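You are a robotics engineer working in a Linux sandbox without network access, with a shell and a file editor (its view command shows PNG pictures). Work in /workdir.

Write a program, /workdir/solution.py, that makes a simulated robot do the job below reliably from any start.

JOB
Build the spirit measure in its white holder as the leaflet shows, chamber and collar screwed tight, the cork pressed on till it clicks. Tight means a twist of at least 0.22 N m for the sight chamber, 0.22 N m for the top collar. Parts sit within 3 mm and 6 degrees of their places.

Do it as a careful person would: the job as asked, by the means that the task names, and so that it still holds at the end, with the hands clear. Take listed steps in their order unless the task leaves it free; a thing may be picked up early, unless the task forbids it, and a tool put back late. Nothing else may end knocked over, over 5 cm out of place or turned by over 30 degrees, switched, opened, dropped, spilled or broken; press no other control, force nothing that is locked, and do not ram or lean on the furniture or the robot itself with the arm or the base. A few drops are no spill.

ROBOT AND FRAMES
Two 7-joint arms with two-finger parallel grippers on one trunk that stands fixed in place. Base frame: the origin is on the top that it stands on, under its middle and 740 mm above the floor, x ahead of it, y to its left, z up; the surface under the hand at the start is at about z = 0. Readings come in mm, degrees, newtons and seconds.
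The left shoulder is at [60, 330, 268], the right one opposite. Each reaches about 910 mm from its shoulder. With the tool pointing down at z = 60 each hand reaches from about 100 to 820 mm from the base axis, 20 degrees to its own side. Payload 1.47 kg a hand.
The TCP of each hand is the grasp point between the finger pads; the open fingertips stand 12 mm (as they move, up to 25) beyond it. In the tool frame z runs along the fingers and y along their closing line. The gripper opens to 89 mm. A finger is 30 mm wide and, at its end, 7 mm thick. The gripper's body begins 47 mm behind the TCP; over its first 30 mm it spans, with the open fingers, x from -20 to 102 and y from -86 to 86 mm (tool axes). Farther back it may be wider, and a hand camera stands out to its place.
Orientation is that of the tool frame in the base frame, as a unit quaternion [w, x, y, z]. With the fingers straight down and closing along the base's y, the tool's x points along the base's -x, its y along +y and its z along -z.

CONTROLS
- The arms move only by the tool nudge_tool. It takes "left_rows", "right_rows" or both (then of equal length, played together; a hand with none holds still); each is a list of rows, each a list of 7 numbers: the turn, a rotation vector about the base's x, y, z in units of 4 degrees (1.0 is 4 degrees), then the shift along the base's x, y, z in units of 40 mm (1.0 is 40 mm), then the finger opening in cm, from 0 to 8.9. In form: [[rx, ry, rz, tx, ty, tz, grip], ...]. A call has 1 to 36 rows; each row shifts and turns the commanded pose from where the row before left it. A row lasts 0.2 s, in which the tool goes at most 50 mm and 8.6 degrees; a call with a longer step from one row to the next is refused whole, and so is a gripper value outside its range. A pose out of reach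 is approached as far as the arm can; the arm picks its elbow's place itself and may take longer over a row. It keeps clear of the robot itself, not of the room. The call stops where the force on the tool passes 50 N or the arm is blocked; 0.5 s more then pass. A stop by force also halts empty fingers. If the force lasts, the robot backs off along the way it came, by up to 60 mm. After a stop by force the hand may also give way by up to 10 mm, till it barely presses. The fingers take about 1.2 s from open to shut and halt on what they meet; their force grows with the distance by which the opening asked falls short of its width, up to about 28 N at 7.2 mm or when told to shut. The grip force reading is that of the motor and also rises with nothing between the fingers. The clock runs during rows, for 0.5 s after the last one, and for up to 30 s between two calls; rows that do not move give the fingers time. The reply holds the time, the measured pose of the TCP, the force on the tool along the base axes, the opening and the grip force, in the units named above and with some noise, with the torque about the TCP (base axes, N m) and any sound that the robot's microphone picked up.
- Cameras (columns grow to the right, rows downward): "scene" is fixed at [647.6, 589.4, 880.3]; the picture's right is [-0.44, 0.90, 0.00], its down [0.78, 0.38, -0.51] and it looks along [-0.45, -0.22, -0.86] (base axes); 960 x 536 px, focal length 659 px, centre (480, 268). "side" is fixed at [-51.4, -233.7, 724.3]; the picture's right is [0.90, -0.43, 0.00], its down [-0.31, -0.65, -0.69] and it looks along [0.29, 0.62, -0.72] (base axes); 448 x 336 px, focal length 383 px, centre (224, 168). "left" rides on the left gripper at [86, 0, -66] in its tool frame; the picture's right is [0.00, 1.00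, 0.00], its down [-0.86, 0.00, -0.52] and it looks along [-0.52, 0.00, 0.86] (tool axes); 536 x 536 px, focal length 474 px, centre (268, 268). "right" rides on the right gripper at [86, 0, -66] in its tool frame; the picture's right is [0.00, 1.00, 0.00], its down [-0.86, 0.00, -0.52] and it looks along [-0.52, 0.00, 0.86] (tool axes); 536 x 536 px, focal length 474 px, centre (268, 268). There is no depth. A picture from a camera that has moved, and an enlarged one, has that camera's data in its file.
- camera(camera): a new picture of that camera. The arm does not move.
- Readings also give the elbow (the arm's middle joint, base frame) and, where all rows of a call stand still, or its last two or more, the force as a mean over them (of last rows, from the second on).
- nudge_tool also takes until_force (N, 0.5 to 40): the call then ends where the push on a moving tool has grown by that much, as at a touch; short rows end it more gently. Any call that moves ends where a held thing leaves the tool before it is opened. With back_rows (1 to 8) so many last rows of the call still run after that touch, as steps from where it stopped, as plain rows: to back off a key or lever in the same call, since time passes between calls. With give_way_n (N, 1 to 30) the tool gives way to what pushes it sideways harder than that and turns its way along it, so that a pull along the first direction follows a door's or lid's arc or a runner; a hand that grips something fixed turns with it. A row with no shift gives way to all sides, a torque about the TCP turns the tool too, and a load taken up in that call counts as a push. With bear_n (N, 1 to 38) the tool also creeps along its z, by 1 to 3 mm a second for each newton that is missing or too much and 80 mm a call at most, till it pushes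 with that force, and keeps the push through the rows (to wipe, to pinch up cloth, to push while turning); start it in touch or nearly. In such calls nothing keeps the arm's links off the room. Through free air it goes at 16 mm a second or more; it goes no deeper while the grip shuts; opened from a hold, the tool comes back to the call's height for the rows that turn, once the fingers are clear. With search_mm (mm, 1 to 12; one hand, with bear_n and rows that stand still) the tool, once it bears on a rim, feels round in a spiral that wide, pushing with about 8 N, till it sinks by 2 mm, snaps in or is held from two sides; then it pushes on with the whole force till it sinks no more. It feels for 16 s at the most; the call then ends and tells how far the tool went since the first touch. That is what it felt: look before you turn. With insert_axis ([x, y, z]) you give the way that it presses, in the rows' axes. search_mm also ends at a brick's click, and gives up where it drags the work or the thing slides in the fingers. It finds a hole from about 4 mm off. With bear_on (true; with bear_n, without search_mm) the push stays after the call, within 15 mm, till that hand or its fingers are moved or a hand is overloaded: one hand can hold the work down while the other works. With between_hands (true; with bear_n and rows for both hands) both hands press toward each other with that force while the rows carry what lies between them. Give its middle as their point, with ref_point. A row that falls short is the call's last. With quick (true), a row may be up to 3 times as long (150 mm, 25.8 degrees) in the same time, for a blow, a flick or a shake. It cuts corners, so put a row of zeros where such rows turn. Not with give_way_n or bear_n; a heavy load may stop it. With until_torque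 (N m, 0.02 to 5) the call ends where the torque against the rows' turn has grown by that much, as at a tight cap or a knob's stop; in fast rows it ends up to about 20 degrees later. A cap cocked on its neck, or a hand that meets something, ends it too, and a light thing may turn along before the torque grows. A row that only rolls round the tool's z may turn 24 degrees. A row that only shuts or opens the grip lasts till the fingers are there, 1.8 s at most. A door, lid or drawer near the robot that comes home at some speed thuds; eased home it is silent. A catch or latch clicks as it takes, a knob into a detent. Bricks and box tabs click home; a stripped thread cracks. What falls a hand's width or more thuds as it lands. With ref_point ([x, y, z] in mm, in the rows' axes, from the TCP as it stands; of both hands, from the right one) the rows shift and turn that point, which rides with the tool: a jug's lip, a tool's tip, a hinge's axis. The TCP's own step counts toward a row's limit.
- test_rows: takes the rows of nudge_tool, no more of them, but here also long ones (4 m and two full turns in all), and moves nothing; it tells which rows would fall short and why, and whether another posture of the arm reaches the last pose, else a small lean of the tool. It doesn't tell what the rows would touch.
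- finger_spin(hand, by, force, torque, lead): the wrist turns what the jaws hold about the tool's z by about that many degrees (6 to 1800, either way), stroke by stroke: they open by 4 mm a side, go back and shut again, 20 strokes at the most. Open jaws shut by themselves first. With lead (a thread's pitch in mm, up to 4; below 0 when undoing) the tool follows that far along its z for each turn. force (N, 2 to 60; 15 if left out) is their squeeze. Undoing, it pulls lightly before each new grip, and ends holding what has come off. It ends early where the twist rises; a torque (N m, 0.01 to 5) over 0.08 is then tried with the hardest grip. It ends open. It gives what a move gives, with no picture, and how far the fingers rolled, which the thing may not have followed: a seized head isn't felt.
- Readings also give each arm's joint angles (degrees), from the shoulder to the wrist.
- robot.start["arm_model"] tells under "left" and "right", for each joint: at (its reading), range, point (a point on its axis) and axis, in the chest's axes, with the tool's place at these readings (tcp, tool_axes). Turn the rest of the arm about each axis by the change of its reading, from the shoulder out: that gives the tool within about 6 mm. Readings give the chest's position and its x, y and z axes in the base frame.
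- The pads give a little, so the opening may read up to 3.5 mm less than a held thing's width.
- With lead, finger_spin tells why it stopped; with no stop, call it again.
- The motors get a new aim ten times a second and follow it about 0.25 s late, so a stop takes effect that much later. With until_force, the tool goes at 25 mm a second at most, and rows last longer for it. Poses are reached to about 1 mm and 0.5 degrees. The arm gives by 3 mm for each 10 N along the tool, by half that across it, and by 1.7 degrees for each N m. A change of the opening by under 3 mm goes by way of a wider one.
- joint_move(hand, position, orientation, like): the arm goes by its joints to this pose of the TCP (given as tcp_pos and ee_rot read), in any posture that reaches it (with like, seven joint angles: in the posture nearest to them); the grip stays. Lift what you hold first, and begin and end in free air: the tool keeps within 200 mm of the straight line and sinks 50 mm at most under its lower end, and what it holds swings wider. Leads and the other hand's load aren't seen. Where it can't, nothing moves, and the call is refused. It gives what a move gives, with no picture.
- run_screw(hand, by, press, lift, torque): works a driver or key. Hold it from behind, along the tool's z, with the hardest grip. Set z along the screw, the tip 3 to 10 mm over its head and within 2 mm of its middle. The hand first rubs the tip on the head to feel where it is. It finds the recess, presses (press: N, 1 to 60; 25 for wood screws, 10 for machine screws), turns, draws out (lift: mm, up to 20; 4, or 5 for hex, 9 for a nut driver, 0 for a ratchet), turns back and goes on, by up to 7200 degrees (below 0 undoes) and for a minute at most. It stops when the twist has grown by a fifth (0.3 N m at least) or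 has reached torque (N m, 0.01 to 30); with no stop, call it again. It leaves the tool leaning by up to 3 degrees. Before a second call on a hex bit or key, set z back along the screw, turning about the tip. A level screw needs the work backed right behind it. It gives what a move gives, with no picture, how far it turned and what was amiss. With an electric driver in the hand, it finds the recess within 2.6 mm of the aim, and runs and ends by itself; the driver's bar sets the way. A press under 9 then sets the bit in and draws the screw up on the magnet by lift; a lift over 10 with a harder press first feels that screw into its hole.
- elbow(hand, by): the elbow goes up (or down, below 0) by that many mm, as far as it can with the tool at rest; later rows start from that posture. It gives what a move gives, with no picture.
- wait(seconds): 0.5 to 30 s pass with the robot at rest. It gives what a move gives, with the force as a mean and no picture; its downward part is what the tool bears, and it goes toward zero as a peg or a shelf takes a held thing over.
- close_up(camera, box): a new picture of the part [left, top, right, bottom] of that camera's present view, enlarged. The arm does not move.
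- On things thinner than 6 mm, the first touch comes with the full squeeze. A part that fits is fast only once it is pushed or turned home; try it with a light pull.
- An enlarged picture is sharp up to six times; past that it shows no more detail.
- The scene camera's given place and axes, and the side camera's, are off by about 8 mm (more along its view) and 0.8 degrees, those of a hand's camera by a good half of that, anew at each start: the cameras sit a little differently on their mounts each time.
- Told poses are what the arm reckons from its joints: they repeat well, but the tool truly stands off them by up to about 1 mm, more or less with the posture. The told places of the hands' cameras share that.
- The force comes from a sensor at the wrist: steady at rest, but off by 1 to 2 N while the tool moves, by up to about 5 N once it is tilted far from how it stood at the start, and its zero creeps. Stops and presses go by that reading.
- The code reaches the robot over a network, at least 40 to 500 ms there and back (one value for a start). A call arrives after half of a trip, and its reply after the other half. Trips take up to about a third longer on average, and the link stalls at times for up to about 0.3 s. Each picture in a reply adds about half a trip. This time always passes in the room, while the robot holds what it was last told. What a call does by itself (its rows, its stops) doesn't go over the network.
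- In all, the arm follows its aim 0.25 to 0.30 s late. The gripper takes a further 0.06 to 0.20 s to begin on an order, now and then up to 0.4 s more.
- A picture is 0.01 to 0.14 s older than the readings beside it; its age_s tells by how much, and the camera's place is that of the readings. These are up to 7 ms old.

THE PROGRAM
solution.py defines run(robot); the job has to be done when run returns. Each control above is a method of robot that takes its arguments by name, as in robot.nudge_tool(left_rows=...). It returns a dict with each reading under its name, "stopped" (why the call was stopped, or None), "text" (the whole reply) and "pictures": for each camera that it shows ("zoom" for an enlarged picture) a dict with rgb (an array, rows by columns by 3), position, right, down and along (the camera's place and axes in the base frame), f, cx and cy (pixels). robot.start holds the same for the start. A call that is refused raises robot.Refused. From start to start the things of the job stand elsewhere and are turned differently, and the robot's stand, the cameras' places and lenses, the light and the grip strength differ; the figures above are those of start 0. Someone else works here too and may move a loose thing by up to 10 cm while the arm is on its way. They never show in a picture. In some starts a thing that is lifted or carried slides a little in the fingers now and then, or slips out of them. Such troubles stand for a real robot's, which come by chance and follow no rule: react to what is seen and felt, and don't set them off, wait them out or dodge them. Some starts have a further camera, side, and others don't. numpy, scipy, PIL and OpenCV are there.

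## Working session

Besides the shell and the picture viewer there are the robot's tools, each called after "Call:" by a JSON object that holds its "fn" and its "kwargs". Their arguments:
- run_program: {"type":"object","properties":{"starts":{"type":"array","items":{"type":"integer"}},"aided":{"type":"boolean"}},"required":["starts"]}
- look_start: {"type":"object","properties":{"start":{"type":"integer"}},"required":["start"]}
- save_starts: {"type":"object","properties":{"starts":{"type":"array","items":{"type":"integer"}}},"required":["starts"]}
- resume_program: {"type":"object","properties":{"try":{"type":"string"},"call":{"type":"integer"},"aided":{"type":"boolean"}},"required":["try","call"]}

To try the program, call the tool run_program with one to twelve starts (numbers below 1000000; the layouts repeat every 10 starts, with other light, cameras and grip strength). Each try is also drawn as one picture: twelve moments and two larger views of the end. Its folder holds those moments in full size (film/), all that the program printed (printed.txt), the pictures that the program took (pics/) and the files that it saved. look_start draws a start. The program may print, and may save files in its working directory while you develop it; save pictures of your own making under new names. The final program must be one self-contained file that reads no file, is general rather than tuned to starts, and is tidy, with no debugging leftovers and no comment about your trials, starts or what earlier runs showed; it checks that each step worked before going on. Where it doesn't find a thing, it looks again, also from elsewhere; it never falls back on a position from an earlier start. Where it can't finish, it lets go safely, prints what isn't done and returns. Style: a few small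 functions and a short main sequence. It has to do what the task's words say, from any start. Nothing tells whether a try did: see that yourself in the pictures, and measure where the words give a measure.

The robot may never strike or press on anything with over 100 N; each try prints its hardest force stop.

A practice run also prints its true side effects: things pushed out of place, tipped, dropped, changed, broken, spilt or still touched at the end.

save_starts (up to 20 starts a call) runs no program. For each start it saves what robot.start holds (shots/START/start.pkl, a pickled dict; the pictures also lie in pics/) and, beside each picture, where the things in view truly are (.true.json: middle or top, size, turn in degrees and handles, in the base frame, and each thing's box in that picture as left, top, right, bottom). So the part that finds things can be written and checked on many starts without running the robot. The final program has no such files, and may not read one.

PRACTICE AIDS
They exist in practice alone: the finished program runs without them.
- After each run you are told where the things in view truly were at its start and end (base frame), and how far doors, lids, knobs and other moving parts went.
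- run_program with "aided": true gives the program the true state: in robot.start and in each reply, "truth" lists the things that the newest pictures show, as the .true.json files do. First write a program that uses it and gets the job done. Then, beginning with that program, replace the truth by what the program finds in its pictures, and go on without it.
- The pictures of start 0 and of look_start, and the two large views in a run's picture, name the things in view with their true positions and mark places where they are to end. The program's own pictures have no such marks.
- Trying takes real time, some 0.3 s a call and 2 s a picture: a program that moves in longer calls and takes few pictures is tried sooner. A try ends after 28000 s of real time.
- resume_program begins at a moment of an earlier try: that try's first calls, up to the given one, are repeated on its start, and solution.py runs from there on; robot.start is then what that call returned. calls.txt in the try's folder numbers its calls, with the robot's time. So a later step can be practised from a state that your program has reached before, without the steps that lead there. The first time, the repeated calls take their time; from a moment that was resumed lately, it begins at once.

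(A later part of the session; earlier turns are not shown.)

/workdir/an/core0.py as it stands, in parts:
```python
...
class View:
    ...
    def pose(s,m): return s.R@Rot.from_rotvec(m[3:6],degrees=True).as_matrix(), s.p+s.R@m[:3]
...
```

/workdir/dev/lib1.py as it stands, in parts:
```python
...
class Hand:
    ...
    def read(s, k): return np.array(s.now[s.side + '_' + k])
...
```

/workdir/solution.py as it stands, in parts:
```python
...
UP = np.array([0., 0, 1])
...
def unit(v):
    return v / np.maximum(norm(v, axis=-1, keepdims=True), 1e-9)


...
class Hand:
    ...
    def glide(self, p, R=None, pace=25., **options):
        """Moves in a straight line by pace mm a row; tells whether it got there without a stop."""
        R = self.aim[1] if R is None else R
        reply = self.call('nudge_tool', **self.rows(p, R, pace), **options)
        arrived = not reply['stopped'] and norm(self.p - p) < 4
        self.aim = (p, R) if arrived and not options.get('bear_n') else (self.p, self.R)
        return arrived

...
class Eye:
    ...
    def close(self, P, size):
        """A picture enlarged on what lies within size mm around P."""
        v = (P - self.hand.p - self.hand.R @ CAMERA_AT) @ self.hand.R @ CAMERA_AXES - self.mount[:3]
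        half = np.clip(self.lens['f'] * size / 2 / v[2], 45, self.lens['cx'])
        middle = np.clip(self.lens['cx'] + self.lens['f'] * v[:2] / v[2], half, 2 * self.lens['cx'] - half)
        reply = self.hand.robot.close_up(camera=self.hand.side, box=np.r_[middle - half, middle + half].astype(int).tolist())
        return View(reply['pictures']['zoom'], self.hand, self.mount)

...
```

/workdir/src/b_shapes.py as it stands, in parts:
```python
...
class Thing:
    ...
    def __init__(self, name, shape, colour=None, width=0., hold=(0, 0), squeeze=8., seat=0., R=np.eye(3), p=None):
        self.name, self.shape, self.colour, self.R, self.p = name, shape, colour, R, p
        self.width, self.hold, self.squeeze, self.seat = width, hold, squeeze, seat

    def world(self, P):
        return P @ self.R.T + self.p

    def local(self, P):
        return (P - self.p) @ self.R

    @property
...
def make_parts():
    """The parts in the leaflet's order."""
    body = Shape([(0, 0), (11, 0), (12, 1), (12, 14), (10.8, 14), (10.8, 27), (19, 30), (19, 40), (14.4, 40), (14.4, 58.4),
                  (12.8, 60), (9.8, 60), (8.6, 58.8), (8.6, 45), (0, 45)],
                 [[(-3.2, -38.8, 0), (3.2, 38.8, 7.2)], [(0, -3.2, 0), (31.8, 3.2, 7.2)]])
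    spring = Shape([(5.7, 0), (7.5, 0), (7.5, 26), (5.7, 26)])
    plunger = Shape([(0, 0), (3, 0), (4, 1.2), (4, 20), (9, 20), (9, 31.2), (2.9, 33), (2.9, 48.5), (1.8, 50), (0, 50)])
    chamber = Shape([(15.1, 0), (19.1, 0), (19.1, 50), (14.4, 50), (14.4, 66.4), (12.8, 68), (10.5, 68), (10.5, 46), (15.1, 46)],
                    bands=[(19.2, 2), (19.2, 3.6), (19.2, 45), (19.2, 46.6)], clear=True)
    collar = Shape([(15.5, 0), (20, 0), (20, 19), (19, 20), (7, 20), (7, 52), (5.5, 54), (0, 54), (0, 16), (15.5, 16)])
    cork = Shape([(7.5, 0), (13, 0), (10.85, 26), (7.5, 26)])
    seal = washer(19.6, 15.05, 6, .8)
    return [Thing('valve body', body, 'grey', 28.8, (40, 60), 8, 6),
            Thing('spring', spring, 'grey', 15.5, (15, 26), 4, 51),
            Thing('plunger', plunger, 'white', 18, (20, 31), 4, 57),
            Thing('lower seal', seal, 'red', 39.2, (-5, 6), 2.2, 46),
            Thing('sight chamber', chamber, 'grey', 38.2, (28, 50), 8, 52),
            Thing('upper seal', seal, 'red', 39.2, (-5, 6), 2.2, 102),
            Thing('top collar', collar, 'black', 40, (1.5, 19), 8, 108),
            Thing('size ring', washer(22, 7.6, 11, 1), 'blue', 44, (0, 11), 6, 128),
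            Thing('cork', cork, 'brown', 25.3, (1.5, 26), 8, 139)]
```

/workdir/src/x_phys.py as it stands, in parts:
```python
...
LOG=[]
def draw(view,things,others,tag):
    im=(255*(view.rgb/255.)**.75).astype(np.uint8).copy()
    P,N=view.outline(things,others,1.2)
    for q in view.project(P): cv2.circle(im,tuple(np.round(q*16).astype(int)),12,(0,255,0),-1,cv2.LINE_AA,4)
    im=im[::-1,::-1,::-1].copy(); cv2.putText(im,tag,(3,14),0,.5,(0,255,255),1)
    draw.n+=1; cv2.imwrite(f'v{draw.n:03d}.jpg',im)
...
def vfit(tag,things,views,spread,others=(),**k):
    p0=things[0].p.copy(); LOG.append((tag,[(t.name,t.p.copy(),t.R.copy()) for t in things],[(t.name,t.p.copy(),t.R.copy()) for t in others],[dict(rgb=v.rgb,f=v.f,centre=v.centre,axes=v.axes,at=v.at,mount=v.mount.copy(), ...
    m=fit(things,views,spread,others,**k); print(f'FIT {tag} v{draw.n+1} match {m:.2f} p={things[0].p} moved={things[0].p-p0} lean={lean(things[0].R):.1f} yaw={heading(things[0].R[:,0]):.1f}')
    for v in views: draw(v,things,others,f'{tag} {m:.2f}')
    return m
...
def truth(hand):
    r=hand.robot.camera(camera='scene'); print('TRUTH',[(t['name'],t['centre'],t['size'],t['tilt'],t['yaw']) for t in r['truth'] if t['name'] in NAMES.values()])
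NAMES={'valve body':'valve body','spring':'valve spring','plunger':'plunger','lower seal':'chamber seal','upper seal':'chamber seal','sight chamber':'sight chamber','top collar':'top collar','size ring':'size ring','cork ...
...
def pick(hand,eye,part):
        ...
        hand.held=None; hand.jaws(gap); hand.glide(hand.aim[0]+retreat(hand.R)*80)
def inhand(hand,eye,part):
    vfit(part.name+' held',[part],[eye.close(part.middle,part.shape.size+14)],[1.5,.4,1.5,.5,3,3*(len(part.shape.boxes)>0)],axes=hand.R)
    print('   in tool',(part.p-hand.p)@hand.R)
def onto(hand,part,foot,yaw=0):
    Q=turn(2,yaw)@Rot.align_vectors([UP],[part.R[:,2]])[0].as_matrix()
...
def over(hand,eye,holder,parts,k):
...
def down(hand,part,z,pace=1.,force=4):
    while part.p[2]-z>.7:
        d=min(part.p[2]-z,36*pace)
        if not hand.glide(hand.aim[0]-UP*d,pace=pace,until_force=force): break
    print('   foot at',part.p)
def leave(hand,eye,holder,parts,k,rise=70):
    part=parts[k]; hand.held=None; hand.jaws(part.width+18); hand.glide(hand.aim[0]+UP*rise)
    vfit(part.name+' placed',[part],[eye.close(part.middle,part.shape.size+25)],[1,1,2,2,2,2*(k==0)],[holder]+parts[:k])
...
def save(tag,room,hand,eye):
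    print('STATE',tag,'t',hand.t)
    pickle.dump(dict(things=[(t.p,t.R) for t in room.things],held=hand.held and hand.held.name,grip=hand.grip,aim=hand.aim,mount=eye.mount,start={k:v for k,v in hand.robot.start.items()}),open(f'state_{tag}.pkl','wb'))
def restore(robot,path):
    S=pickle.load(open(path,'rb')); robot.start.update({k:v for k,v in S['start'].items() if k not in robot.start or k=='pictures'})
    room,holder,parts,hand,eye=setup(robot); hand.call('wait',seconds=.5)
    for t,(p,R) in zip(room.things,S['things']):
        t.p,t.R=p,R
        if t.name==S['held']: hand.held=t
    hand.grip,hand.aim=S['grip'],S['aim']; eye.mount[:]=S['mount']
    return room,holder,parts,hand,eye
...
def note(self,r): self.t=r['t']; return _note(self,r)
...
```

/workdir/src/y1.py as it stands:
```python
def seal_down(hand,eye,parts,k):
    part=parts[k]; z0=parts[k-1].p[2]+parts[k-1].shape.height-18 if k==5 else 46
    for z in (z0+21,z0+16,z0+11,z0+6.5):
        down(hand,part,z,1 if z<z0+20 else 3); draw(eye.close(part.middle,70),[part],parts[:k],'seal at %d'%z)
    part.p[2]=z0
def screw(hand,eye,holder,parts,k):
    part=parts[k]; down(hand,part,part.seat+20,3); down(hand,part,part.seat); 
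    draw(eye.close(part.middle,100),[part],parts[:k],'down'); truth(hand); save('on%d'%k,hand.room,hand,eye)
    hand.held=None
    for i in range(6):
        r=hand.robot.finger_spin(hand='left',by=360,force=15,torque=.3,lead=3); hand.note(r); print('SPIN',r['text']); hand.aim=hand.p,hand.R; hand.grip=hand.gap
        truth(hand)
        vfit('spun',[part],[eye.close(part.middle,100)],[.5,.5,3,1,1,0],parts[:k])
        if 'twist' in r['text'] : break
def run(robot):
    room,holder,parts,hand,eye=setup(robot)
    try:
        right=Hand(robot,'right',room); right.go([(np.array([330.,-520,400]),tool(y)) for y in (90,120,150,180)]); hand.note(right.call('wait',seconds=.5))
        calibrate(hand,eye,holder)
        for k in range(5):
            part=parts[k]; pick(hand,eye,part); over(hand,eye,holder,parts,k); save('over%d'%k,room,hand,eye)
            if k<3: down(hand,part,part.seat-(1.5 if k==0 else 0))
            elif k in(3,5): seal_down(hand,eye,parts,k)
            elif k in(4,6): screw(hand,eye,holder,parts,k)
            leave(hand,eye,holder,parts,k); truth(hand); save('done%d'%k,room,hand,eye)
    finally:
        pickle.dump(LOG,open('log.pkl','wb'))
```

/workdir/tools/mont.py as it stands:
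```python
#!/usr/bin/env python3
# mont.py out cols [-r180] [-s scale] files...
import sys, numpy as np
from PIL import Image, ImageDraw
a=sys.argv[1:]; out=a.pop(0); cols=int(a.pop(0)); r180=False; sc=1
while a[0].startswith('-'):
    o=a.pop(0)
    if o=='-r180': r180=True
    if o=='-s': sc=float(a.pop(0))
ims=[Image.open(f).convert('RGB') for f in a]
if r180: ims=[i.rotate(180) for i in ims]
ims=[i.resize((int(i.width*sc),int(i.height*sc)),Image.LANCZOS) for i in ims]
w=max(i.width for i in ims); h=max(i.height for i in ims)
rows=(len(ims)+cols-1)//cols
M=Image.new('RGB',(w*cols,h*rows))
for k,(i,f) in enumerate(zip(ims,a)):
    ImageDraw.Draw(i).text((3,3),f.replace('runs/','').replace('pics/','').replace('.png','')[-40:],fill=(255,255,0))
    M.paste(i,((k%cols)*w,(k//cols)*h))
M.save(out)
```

View /tmp/m1.jpg

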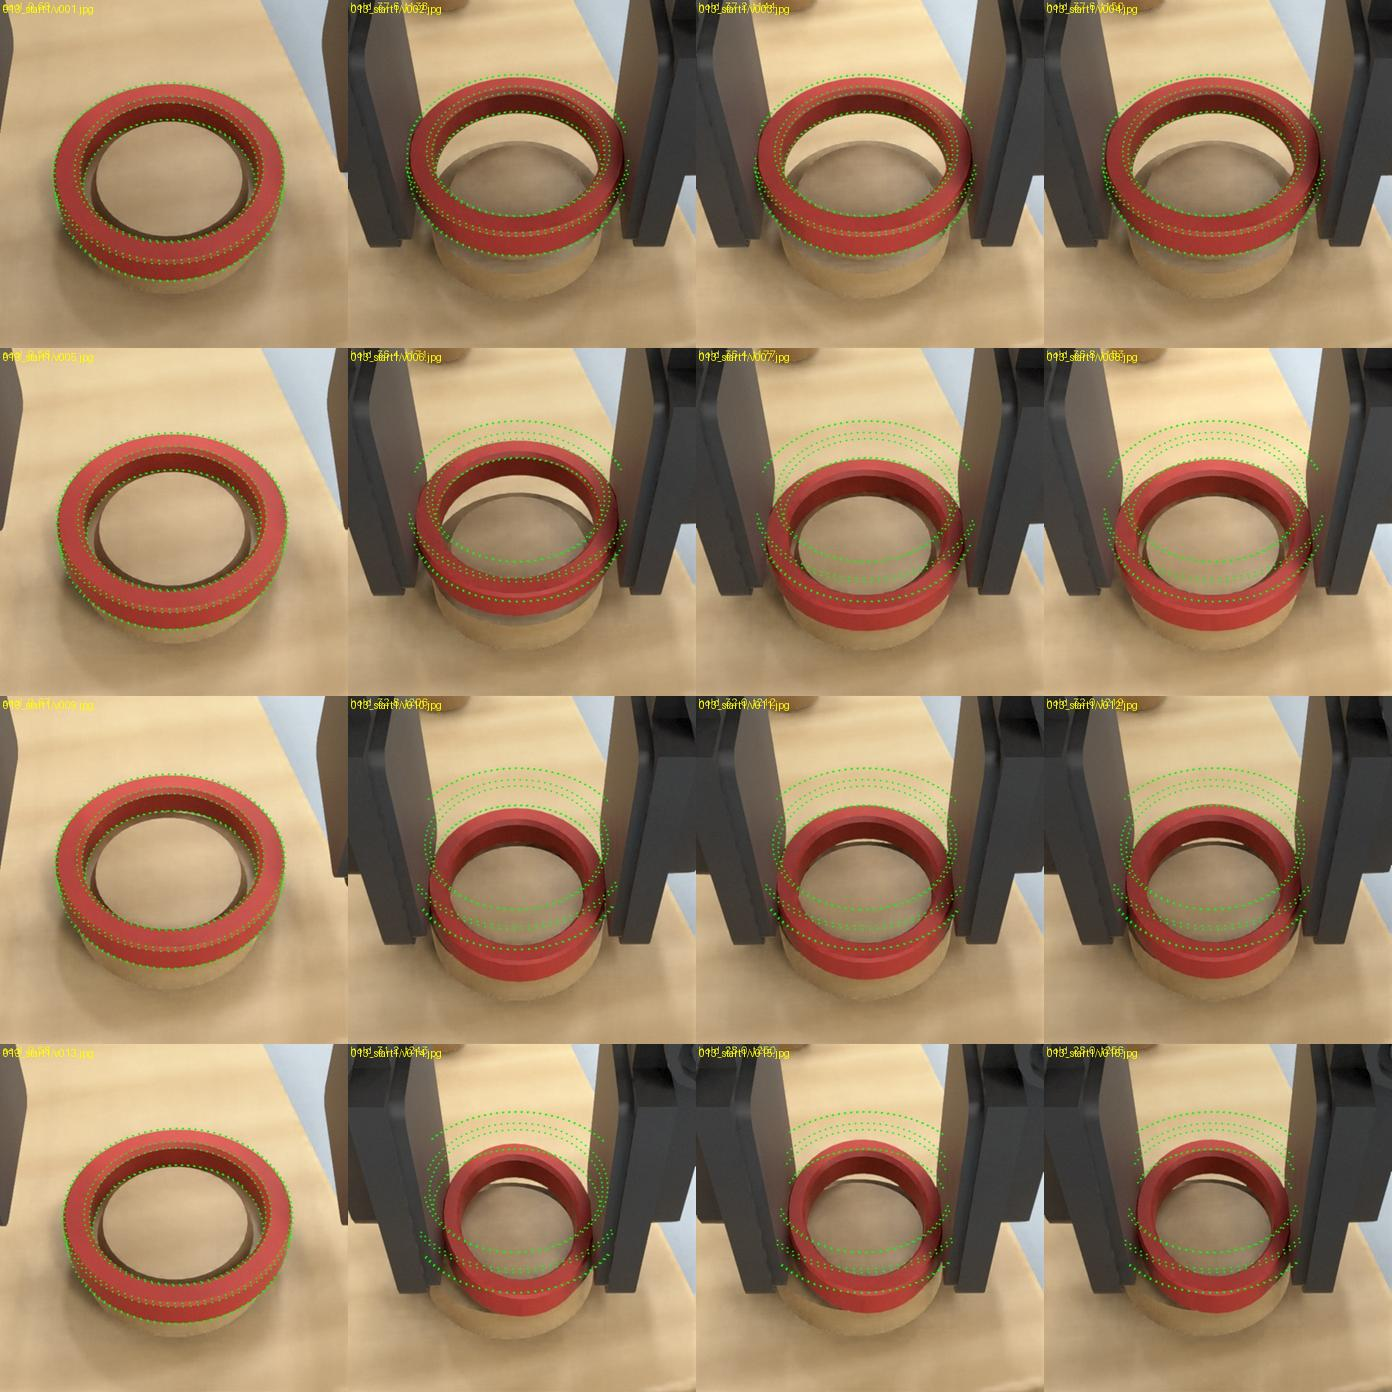

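```bash
cd /workdir; python3 - <<'E'
s=open('src/b_shapes.py').read()
s=s.replace("39.2, (-5, 6), 2.2,","39.2, (-7.3, 6), 1.4,")
s=s.replace("""        self.width, self.hold, self.squeeze, self.seat = width, hold, squeeze, seat
""","""        self.width, self.hold, self.squeeze, self.seat, self.squash = width, hold, squeeze, seat, np.ones(3)
""")
s=s.replace("return P @ self.R.T + self.p","return P * self.squash @ self.R.T + self.p").replace("return (P - self.p) @ self.R\n","return (P - self.p) @ self.R / self.squash\n")
open('src/b_shapes.py','w').write(s)
s=open('src/x_phys.py').read()
s=s.replace("""def inhand(hand,eye,part):
""","""def inhand(hand,eye,part):
    if 'seal' in part.name:
        y=unit(hand.R[:,1]-part.R[:,2]*(part.R[:,2]@hand.R[:,1])); part.R=np.c_[np.cross(y,part.R[:,2]),y,part.R[:,2]]; part.squash[1]=hand.gap/38.9
""")
s=s.replace("part=parts[k]; hand.held=None; hand.jaws","part=parts[k]; part.squash[1]=1; hand.held=None; hand.jaws")
open('src/x_phys.py','w').write(s)
s=open('src/y1.py').read()
s=s[:s.index('def run')].replace("(z0+21,z0+16,z0+11,z0+6.5)","(z0+22,z0+17,z0+12,z0+7.5)").replace("for i in range(6)","for i in range(2)")
s+='''def run(robot):
    room,holder,parts,hand,eye=restore(robot,'/workdir/runs/011_start1/state_done2.pkl')
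    try:
        for k in range(3,5):
            part=parts[k]; pick(hand,eye,part); over(hand,eye,holder,parts,k); save('over%d'%k,room,hand,eye)
            if k<3: down(hand,part,part.seat-(1.5 if k==0 else 0))
            elif k in(3,5): seal_down(hand,eye,parts,k)
            elif k in(4,6): screw(hand,eye,holder,parts,k)
            leave(hand,eye,holder,parts,k); truth(hand); save('done%d'%k,room,hand,eye)
    finally:
        pickle.dump(LOG,open('log.pkl','wb'))
'''
s=s.replace("print('SPIN',r['text'])","print('SPIN',r['t'],hand.p,hand.gap,hand.force,hand.q,r['text'].split('chest axes')[1].split('\\n')[1:])")
open('src/y1.py','w').write(s)
E
sed -i "s/print('TRUTH',\[(t\['name'\],t\['centre'\],t\['size'\],t\['tilt'\],t\['yaw'\]) for t in r\['truth'\] if t\['name'\] in NAMES.values()\])/print('TRUTH',[(t['name'].split()[-1],*map(int,t['centre']),t['tilt'],int(t['yaw'])) for t in r['truth'] if t['name'] in NAMES.values() and norm(np.subtract(t['centre'][:2],hand.p[:2]))<60])/" src/x_phys.py
cat src/[a-f]_*.py src/x_phys.py src/y1.py > solution.py
cat > tools/pr.sh <<'E'
#!/bin/bash
sed -e 's/ stopped in row.* stopped in row/ STOP row/; s/(left hand): the force on the tool changed.*/force/; s/; the commanded pose.*//; s/nudge_tool/n/; s/joint_move {}/J/; s/ q=\[.*like[^]]*\]//; s/{} //' "$1" | cut -c1-${2:-260}
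E
chmod +x tools/pr.sh
```

```text
(no output)
```

Call:
{"fn": "resume_program", "kwargs": {"try": "011_start1", "call": 78, "aided": true}}

```text
start 1: the program ran to its end; ended at 249 s after 59 calls; force stops 0; side effects: none; picture: runs/014_start1/film.png
truly, at the start (base frame, mm): valve body middle [99.0, 578.0, 30.0], turned -36.0 degrees; valve spring middle [357.0, 609.0, 13.0], turned -84.0 degrees; plunger middle [362.0, 548.0, 25.0], turned 141.0 degrees; chamber seal middle [214.0, 677.0, 21.0], turned 0.0 degrees; chamber seal middle [214.0, 597.0, 21.0], turned 0.0 degrees; size ring middle [192.0, 466.0, 6.0], turned 9.0 degrees; sight chamber middle [308.0, 305.0, 34.0], turned -45.0 degrees; top collar middle [228.0, 280.0, 27.0], turned 27.0 degrees; bottle cork middle [336.0, 214.0, 13.0], turned -36.0 degrees; shaker leaflet middle [559.0, -130.0, 133.0], turned -90.0 degrees; shaker mat middle [255.0, 85.0, 3.0], turned -90.0 degrees; drying board middle [254.0, 637.0, 16.0], turned -90.0 degrees; small shaker middle [250.0, -103.0, 68.0], turned -90.0 degrees; linen organiser middle [152.0, 960.0, 18.0], turned -180.0 degrees; divider middle [380.0, 795.0, 34.0], turned 180.0 degrees; measure leaflet middle [522.0, 441.0, 133.0], turned -94.0 degrees
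truly, at the end (base frame, mm): valve body middle [312.0, 450.0, 36.0], turned -91.0 degrees; valve spring middle [304.0, 450.0, 65.0], turned -100.0 degrees; plunger middle [305.0, 451.0, 83.0], turned 125.0 degrees; chamber seal middle [214.0, 677.0, 21.0], turned 0.0 degrees; chamber seal middle [305.0, 450.0, 49.0], turned -32.0 degrees; size ring middle [192.0, 466.0, 6.0], turned 9.0 degrees; sight chamber middle [305.0, 451.0, 89.0], turned -13.0 degrees; top collar middle [228.0, 280.0, 27.0], turned 27.0 degrees; bottle cork middle [336.0, 214.0, 13.0], turned -36.0 degrees; measure leaflet middle [522.0, 441.0, 133.0], turned -94.0 degrees; drying board middle [254.0, 637.0, 16.0], turned -90.0 degrees; divider middle [380.0, 795.0, 34.0], turned 180.0 degrees; grip block middle [335.0, -330.0, 61.0], turned -90.0 degrees; mixing ball middle [335.0, -408.0, 26.0], turned 0.0 degrees; divider rest middle [380.0, 795.0, 10.0], turned 180.0 degrees; shaker mat middle [255.0, 85.0, 3.0], turned -90.0 degrees
2] lean=0.2 yaw=29.9
   in tool [-0.42 -0.03 53.77]
FIT stack v15 match 0.61 p=[304.83 450.62   5.41] moved=[-0.24  0.22  0.  ] lean=0.2 yaw=1.0
  183.5 nudge_tool {} p=[304.7 451.1 165.9] lean=0.3 yaw=-45 gap=37.6 g=21.9 F=[-0.2  0.1 -0.2] T=[-0.01 -0.05 -0.01]   
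STATE over4 t 183.5
  187.2 nudge_tool {'until_force': 4} p=[304.4 450.8 125.1] lean=0.2 yaw=-45 gap=37.6 g=21.2 F=[-0.2  0.3 -0.3] T=[-0.05 -0.05 -0.01]   
   foot at [304.87 450.4   71.33]
  190.7 nudge_tool {'until_force': 4} p=[304.8 450.8 114.8] lean=0.3 yaw=-45 gap=37.6 g=21.7 F=[-0.5  0.   0.4] T=[-0.02 -0.04 -0.01]  stopped in row 13 (left hand): the force on the tool changed by as much as was asked; the commanded pose now lies on the row's line, as far along as the tool got stopped in row 13 (left hand): the force on the tool changed by as much as was asked; the commanded pose now lies on the row's line, as far along as the tool got
   foot at [305.32 450.5   61.03]
TRUTH [('body', 311, 451, 36, 0, -90), ('spring', 304, 451, 65, 0, -99), ('plunger', 305, 452, 83, 0, 126), ('seal', 305, 451, 49, 0, -31), ('chamber', 305, 451, 95, 0, -15)]
STATE on4 t 190.7
SPIN 212.0 [304.  451.9 111.6] 56.8 [-0.2  0.1 -0.3] [  1.6 -34.  -31.4 164.7 -23.5  47.  -54.1] ['fingers rolled: 360.0', 'strokes: 3']
TRUTH [('body', 312, 451, 36, 0, -91), ('spring', 304, 451, 65, 0, -100), ('plunger', 305, 452, 83, 0, 125), ('seal', 305, 451, 49, 0, -32), ('chamber', 305, 451, 92, 0, -15)]
FIT spun v17 match 0.68 p=[305.03 451.28  58.41] moved=[-0.22  0.52 -2.51] lean=0.2 yaw=29.9
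SPIN 243.3 [304.  451.2 109.5] 56.8 [-0.4  0.3 -0.2] [ -2.4 -32.7 -26.9 165.4 -20.3  45.4 -56.4] ['fingers rolled: 360.0', 'strokes: 4']
TRUTH [('body', 312, 450, 36, 0, -91), ('spring', 304, 450, 65, 0, -100), ('plunger', 305, 451, 83, 0, 125), ('seal', 305, 450, 49, 0, -32), ('chamber', 305, 451, 89, 0, -13)]
FIT spun v18 match 0.68 p=[304.91 450.96  55.31] moved=[-0.12 -0.32 -3.1 ] lean=0.2 yaw=29.9
  245.8 nudge_tool {} p=[304.  451.2 109.5] lean=0.8 yaw=135 gap=56.8 g=0.0 F=[-0.4  0.1 -0.1] T=[-0.02 -0.07  0.  ]   
  247.3 nudge_tool {} p=[303.6 451.8 179.3] lean=0.9 yaw=135 gap=56.8 g=0.0 F=[-0.5 -0.2 -0.2] T=[ 0.02 -0.08 -0.02]   
FIT sight chamber placed v19 match 0.68 p=[304.93 450.91  55.04] moved=[ 0.02 -0.05 -0.27] lean=0.1 yaw=29.9
TRUTH [('body', 312, 450, 36, 0, -91), ('spring', 304, 450, 65, 0, -100), ('plunger', 305, 451, 83, 0, 125), ('seal', 305, 450, 49, 0, -32), ('chamber', 305, 451, 89, 0, -13)]
STATE done4 t 247.3
```

```bash
cd /workdir; tools/pr.sh runs/014_start1/printed.txt | head -32; python3 tools/mont.py /tmp/m1.jpg 4 -s 0.65 runs/014_start1/v0{03,04,06,07,08,09,10,16,17,18,19}.jpg
```

```text
  124.0 wait {'seconds': 0.5} p=[304.6 450.9 175. ] lean=0.9 yaw=-60 gap=36.0 g=0.1 F=[ 0.   0.1 -0.2] T=[-0.02  0.01 -0.01]   
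  125.6 n p=[304.6 450.9 175. ] lean=0.9 yaw=-60 gap=57.2 g=0.2 F=[-0.3  0.2 -0.1] T=[-0.02 -0.05 -0.01]   
  128.2 J p=[213.9 597.3 116.5] lean=0.5 yaw=-15 gap=57.2 g=0.0 F=[-0.2  0.3 -0.1] T=[-0.04 -0.02  0.  ]  
GRASP lower seal (345, 0)
FIT lower seal hover v1 match 0.72 p=[213.71 596.87  18.  ] moved=[-0.29 -0.13 -0.  ] lean=0.0 yaw=0.0
  130.9 n p=[214.3 596.5  55.6] lean=0.2 yaw=-15 gap=57.2 g=0.2 F=[ 0.2  0.3 -0.1] T=[-0.05  0.03 -0.01]   
FIT lower seal low v2 match 0.62 p=[213.96 596.95  18.  ] moved=[ 0.25  0.08 -0.  ] lean=0.0 yaw=0.0
  133.6 n {'until_force': 4} p=[214.3 597.   36.1] lean=0.3 yaw=-15 gap=57.2 g=0.2 F=[-0.1  0.2  0.2] T=[-0.04 -0.02 -0.01]   
  135.2 n p=[214.2 596.8  36. ] lean=0.2 yaw=-15 gap=38.4 g=0.7 F=[-0.1  0.2 -0.1] T=[-0.04 -0.01  0.  ]   
  136.8 n p=[214.2 596.9  48.1] lean=0.2 yaw=-15 gap=38.4 g=0.2 F=[ 0.1  0.1 -0.2] T=[-0.02  0.   -0.01]   
  138.3 n p=[214.3 596.4 108.6] lean=0.2 yaw=-15 gap=38.4 g=0.3 F=[-0.1  0.5 -0.5] T=[-0.08 -0.01 -0.01]   
FIT lower seal held v3 match 0.67 p=[213.61 596.48  90.39] moved=[-0.21  0.14  0.26] lean=0.6 yaw=-15.2
   in tool [ 0.55  0.11 17.74]
  141.0 J p=[304.5 449.8 165.3] lean=0.5 yaw=-45 gap=38.4 g=0.5 F=[-0.3  0.6  0.1] T=[-0.09 -0.04 -0.01]  
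FIT lower seal held v4 match 0.67 p=[304.77 450.3  145.3 ] moved=[ 0.14 -0.16 -2.33] lean=1.1 yaw=-45.1
   in tool [ 0.37  0.09 20.08]
FIT stack v5 match 0.63 p=[305.07 450.41   5.41] moved=[ 0.15 -0.13  0.  ] lean=0.2 yaw=0.9
  144.3 n p=[304.8 449.7 132. ] lean=1.2 yaw=-45 gap=38.4 g=0.5 F=[-0.3  0.3 -0.4] T=[-0.06 -0.05 -0.01]   
STATE over3 t 144.3
  148.2 n {'until_force': 4} p=[305.3 449.9  88.7] lean=1.3 yaw=-45 gap=38.4 g=0.8 F=[-0.1  0.4  0. ] T=[-0.05 -0.02  0.  ]   
   foot at [305.56 450.17  68.62]
  150.9 n {'until_force': 4} p=[305.2 450.2  82.6] lean=1.3 yaw=-45 gap=38.4 g=0.9 F=[ 0.   0.2 -0.1] T=[-0.04 -0.01 -0.01]   
   foot at [305.46 450.47  62.52]
  153.5 n {'until_force': 4} p=[305.2 450.2  77.8] lean=1.3 yaw=-45 gap=38.4 g=0.7 F=[-0.1  0.3  0. ] T=[-0.05 -0.03 -0.02]   
   foot at [305.46 450.47  57.72]
  156.1 n {'until_force': 4} p=[305.  450.2  74. ] lean=1.3 yaw=-45 gap=38.4 g=0.4 F=[-0.1  0.6  0. ] T=[-0.08 -0.01 -0.01]   
   foot at [305.26 450.47  53.92]
  158.3 n p=[305.1 450.2  74. ] lean=1.3 yaw=-45 gap=57.6 g=0.1 F=[0.  0.4 0. ] T=[-0.07 -0.01 -0.01]   
  159.8 n p=[304.6 450.  143.5] lean=1.5 yaw=-45 gap=57.6 g=0.1 F=[-0.1  0.6 -0.3] T=[-0.09 -0.02  0.  ]   
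FIT lower seal placed v10 match 0.63 p=[305.57 450.42  45.27] moved=[ 0.44 -0.11 -0.73] lean=0.4 yaw=-45.1
TRUTH [('body', 312, 451, 36, 0, -90), ('spring', 305, 451, 65, 0, -99), ('plunger', 305, 451, 83, 0, 127), ('seal', 305, 451, 49, 0, -31)]
STATE done3 t 159.8
```

View /tmp/m1.jpg

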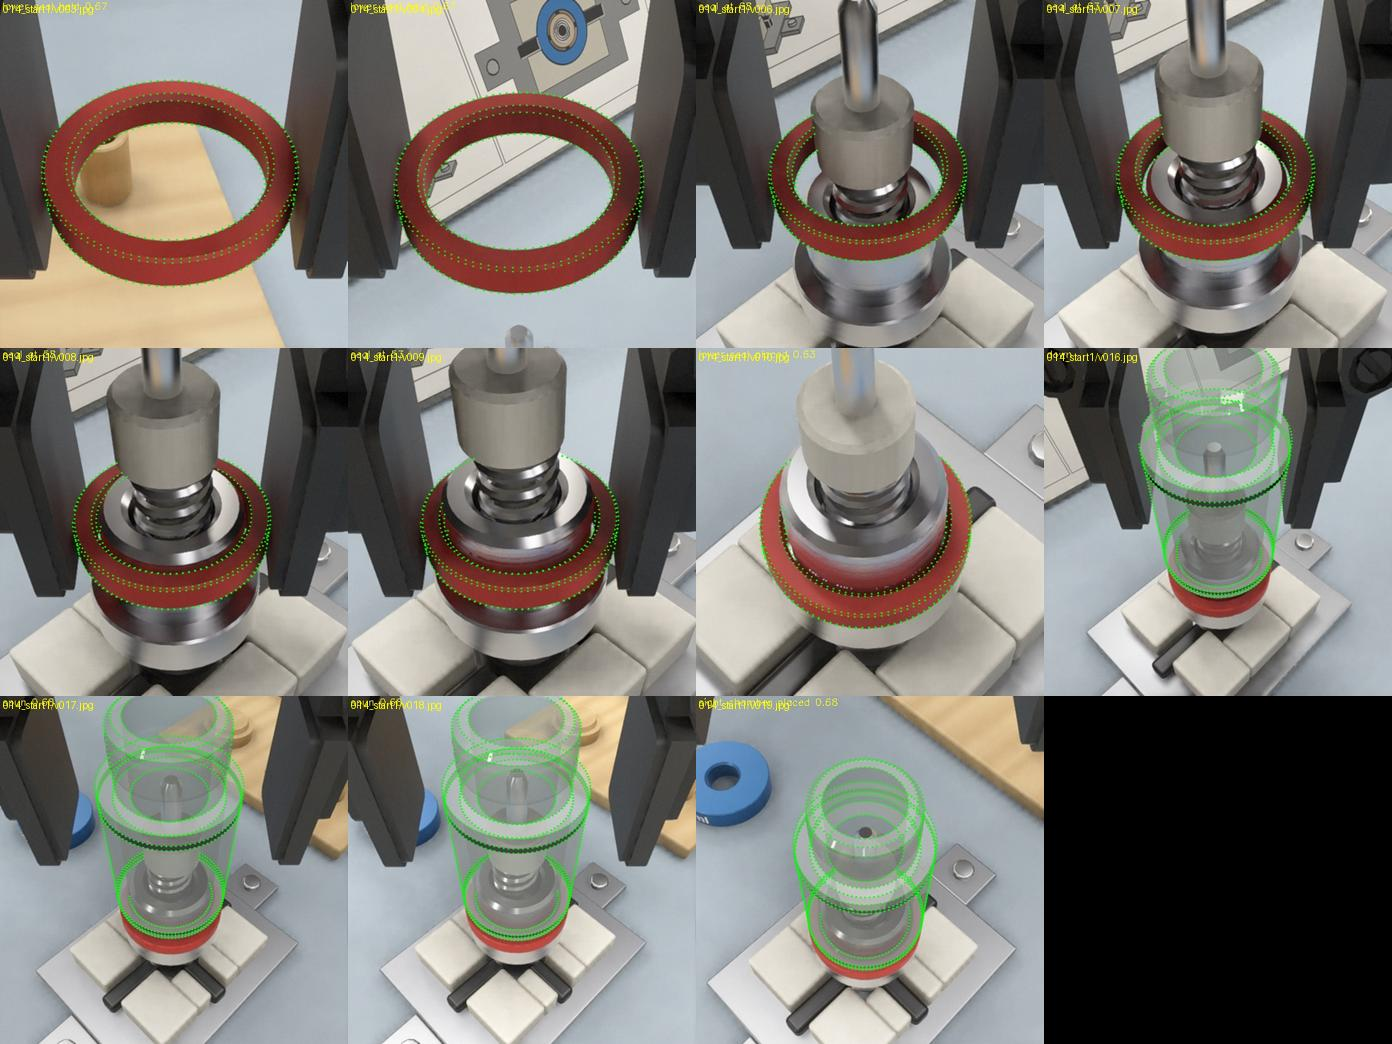

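```bash
cd /workdir; tail -12 runs/014_start1/calls.txt; python3 - <<'E'
s=open('src/y1.py').read()
s=s[:s.index('def screw')]
s+='''def spin_on(hand,eye,parts,k,by=720):
    part=parts[k]; hand.held=None
    for i in range(4):
        r=hand.robot.finger_spin(hand='left',by=by,force=15,torque=.3,lead=3); hand.note(r); print('SPIN',r['t'],hand.p,hand.gap,hand.force,hand.q,r['text'].split('chest axes')[1].split('\\n')[1:]); hand.aim=hand.p,hand.R; hand.grip=hand.gap
        truth(hand)
        vfit('spun',[part],[eye.close(part.middle,100)],[.5,.5,4,1,1,0],parts[:k])
        if r['stopped']: break
def screw(hand,eye,holder,parts,k):
    part=parts[k]; down(hand,part,part.seat+20,3); down(hand,part,part.seat); 
    draw(eye.close(part.middle,100),[part],parts[:k],'down'); truth(hand); save('on%d'%k,hand.room,hand,eye)
    spin_on(hand,eye,parts,k,1440)
def run(robot):
    room,holder,parts,hand,eye=restore(robot,'/workdir/runs/014_start1/state_done4.pkl')
    try:
        hand.glide(hand.aim[0]-UP*70); spin_on(hand,eye,parts,4); leave(hand,eye,holder,parts,4); save('done4',room,hand,eye)
        for k in range(5,9):
            part=parts[k]; pick(hand,eye,part); over(hand,eye,holder,parts,k); save('over%d'%k,room,hand,eye)
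            if k in(3,5): seal_down(hand,eye,parts,k)
            elif k in(4,6): screw(hand,eye,holder,parts,k)
            elif k==7: down(hand,part,part.seat-2)
            else:
                down(hand,part,part.seat-3); truth(hand); draw(eye.close(part.middle,70),[part],parts[:k],'touch'); save('on8',room,hand,eye)
                for f in (8,14,20,30):
                    hand.glide(hand.aim[0]-UP*16,pace=.7,until_force=f); truth(hand); print(part.p)
                    vfit('pressed',[part],[eye.close(part.middle,70)],[.5,.5,3,1,1,0],parts[:k])
            leave(hand,eye,holder,parts,k); truth(hand); save('done%d'%k,room,hand,eye)
    finally:
        pickle.dump(LOG,open('log.pkl','wb'))
'''
open('src/y1.py','w').write(s)
E
cat src/[a-f]_*.py src/x_phys.py src/y1.py > solution.py
```

```text
126 191.1 s close_up
127 191.8 s camera
128 212.0 s finger_spin
129 212.4 s camera
130 213.0 s close_up
131 243.3 s finger_spin
132 243.7 s camera
133 244.3 s close_up
134 245.8 s nudge_tool
135 247.3 s nudge_tool
136 247.7 s close_up
137 248.6 s camera
```

Call:
{"fn": "resume_program", "kwargs": {"try": "014_start1", "call": 137, "aided": true}}

```text
start 1: the program ran to its end; ended at 609 s after 161 calls; force stops 0; side effects: none; picture: runs/015_start1/film.png
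truly, at the start (base frame, mm): valve body middle [99.0, 578.0, 30.0], turned -36.0 degrees; valve spring middle [357.0, 609.0, 13.0], turned -84.0 degrees; plunger middle [362.0, 548.0, 25.0], turned 141.0 degrees; chamber seal middle [214.0, 677.0, 21.0], turned 0.0 degrees; chamber seal middle [214.0, 597.0, 21.0], turned 0.0 degrees; size ring middle [192.0, 466.0, 6.0], turned 9.0 degrees; sight chamber middle [308.0, 305.0, 34.0], turned -45.0 degrees; top collar middle [228.0, 280.0, 27.0], turned 27.0 degrees; bottle cork middle [336.0, 214.0, 13.0], turned -36.0 degrees; shaker leaflet middle [559.0, -130.0, 133.0], turned -90.0 degrees; shaker mat middle [255.0, 85.0, 3.0], turned -90.0 degrees; drying board middle [254.0, 637.0, 16.0], turned -90.0 degrees; small shaker middle [250.0, -103.0, 68.0], turned -90.0 degrees; linen organiser middle [152.0, 960.0, 18.0], turned -180.0 degrees; divider middle [380.0, 795.0, 34.0], turned 180.0 degrees; measure leaflet middle [522.0, 441.0, 133.0], turned -94.0 degrees
truly, at the end (base frame, mm): valve body middle [312.0, 451.0, 36.0], turned -90.0 degrees; valve spring middle [306.0, 451.0, 65.0], turned -99.0 degrees; plunger middle [306.0, 450.0, 83.0], turned 125.0 degrees; chamber seal middle [306.0, 451.0, 105.0], turned -69.0 degrees; chamber seal middle [306.0, 451.0, 49.0], turned -31.0 degrees; size ring middle [306.0, 451.0, 134.0], turned -3.0 degrees; sight chamber middle [306.0, 451.0, 86.0], turned -28.0 degrees; top collar middle [306.0, 451.0, 135.0], turned -157.0 degrees; bottle cork middle [306.0, 451.0, 153.0], turned 5.0 degrees; measure leaflet middle [522.0, 441.0, 133.0], turned -94.0 degrees; drying board middle [254.0, 637.0, 16.0], turned -90.0 degrees; grip block middle [335.0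, -330.0, 61.0], turned -90.0 degrees; mixing ball middle [335.0, -408.0, 26.0], turned 0.0 degrees; divider middle [380.0, 795.0, 34.0], turned 180.0 degrees; divider rest middle [380.0, 795.0, 10.0], turned 180.0 degrees; shaker mat middle [255.0, 85.0, 3.0], turned -90.0 degrees
1.16 139.66] moved=[-0.54 -0.14  2.54] lean=0.1 yaw=44.8
  597.0 nudge_tool {'until_force': 20} p=[307.2 451.5 164.9] lean=0.5 yaw=-165 gap=26.0 g=22.1 F=[-1.4 -0.1  0.4] T=[-0.04 -0.07 -0.01]  stopped in row 16 (left hand): the force on the tool changed by as much as was asked; the commanded pose now lies on the row's line, as far along as the tool got stopped in row 16 (left hand): the force on the tool changed by as much as was asked; the commanded pose now lies on the row's line, as far along as the tool got
TRUTH [('body', 312, 451, 36, 0, -90), ('spring', 306, 451, 65, 0, -99), ('plunger', 307, 451, 83, 0, 125), ('seal', 306, 452, 105, 0, -69), ('seal', 306, 451, 49, 0, -31), ('ring', 306, 452, 134, 0, -3), ('chamber', 306, 451, 86, 0, -28), ('collar', 306, 451, 135, 0, -157), ('cork', 306, 451, 153, 0, 6)]
[305.1  451.   139.61]
FIT pressed v44 match 0.90 p=[305.98 451.13 139.68] moved=[-0.08 -0.03 -0.03] lean=0.2 yaw=44.9
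  603.4 nudge_tool {'until_force': 30} p=[307.9 452.3 164.9] lean=0.0 yaw=-165 gap=26.0 g=22.1 F=[-1.8 -0.6  0.2] T=[-0.02 -0.07  0.02]  stopped in row 21 (left hand): the force on the tool changed by as much as was asked; the commanded pose now lies on the row's line, as far along as the tool got stopped in row 21 (left hand): the force on the tool changed by as much as was asked; the commanded pose now lies on the row's line, as far along as the tool got
TRUTH [('body', 312, 451, 36, 1, -90), ('spring', 307, 451, 65, 1, -99), ('plunger', 307, 451, 83, 1, 125), ('seal', 307, 452, 105, 1, -69), ('seal', 306, 451, 49, 1, -31), ('ring', 307, 452, 134, 1, -3), ('chamber', 306, 451, 86, 1, -28), ('collar', 307, 451, 135, 1, -157), ('cork', 307, 452, 153, 1, 5)]
[305.65 451.55 139.59]
FIT pressed v45 match 0.90 p=[306.38 451.18 139.85] moved=[-0.09  0.01  0.13] lean=0.4 yaw=45.0
  606.2 nudge_tool {} p=[306.6 451.8 164.8] lean=0.5 yaw=-165 gap=43.2 g=0.0 F=[-0.7 -0.3 -0.3] T=[ 0.04 -0.11 -0.01]   
  607.8 nudge_tool {} p=[306.4 451.5 234.4] lean=0.5 yaw=-165 gap=43.2 g=0.1 F=[-0.6 -0.2 -0.5] T=[ 0.02 -0.07 -0.02]   
FIT cork placed v46 match 0.90 p=[305.89 451.01 139.72] moved=[-0.5  -0.17 -0.13] lean=0.6 yaw=45.0
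TRUTH [('body', 312, 451, 36, 0, -90), ('spring', 306, 451, 65, 0, -99), ('plunger', 306, 450, 83, 0, 125), ('seal', 306, 451, 105, 0, -69), ('seal', 306, 451, 49, 0, -31), ('ring', 306, 451, 134, 0, -3), ('chamber', 306, 451, 86, 0, -28), ('collar', 306, 451, 135, 0, -157), ('cork', 306, 451, 153, 0, 5)]
STATE done8 t 607.8
```

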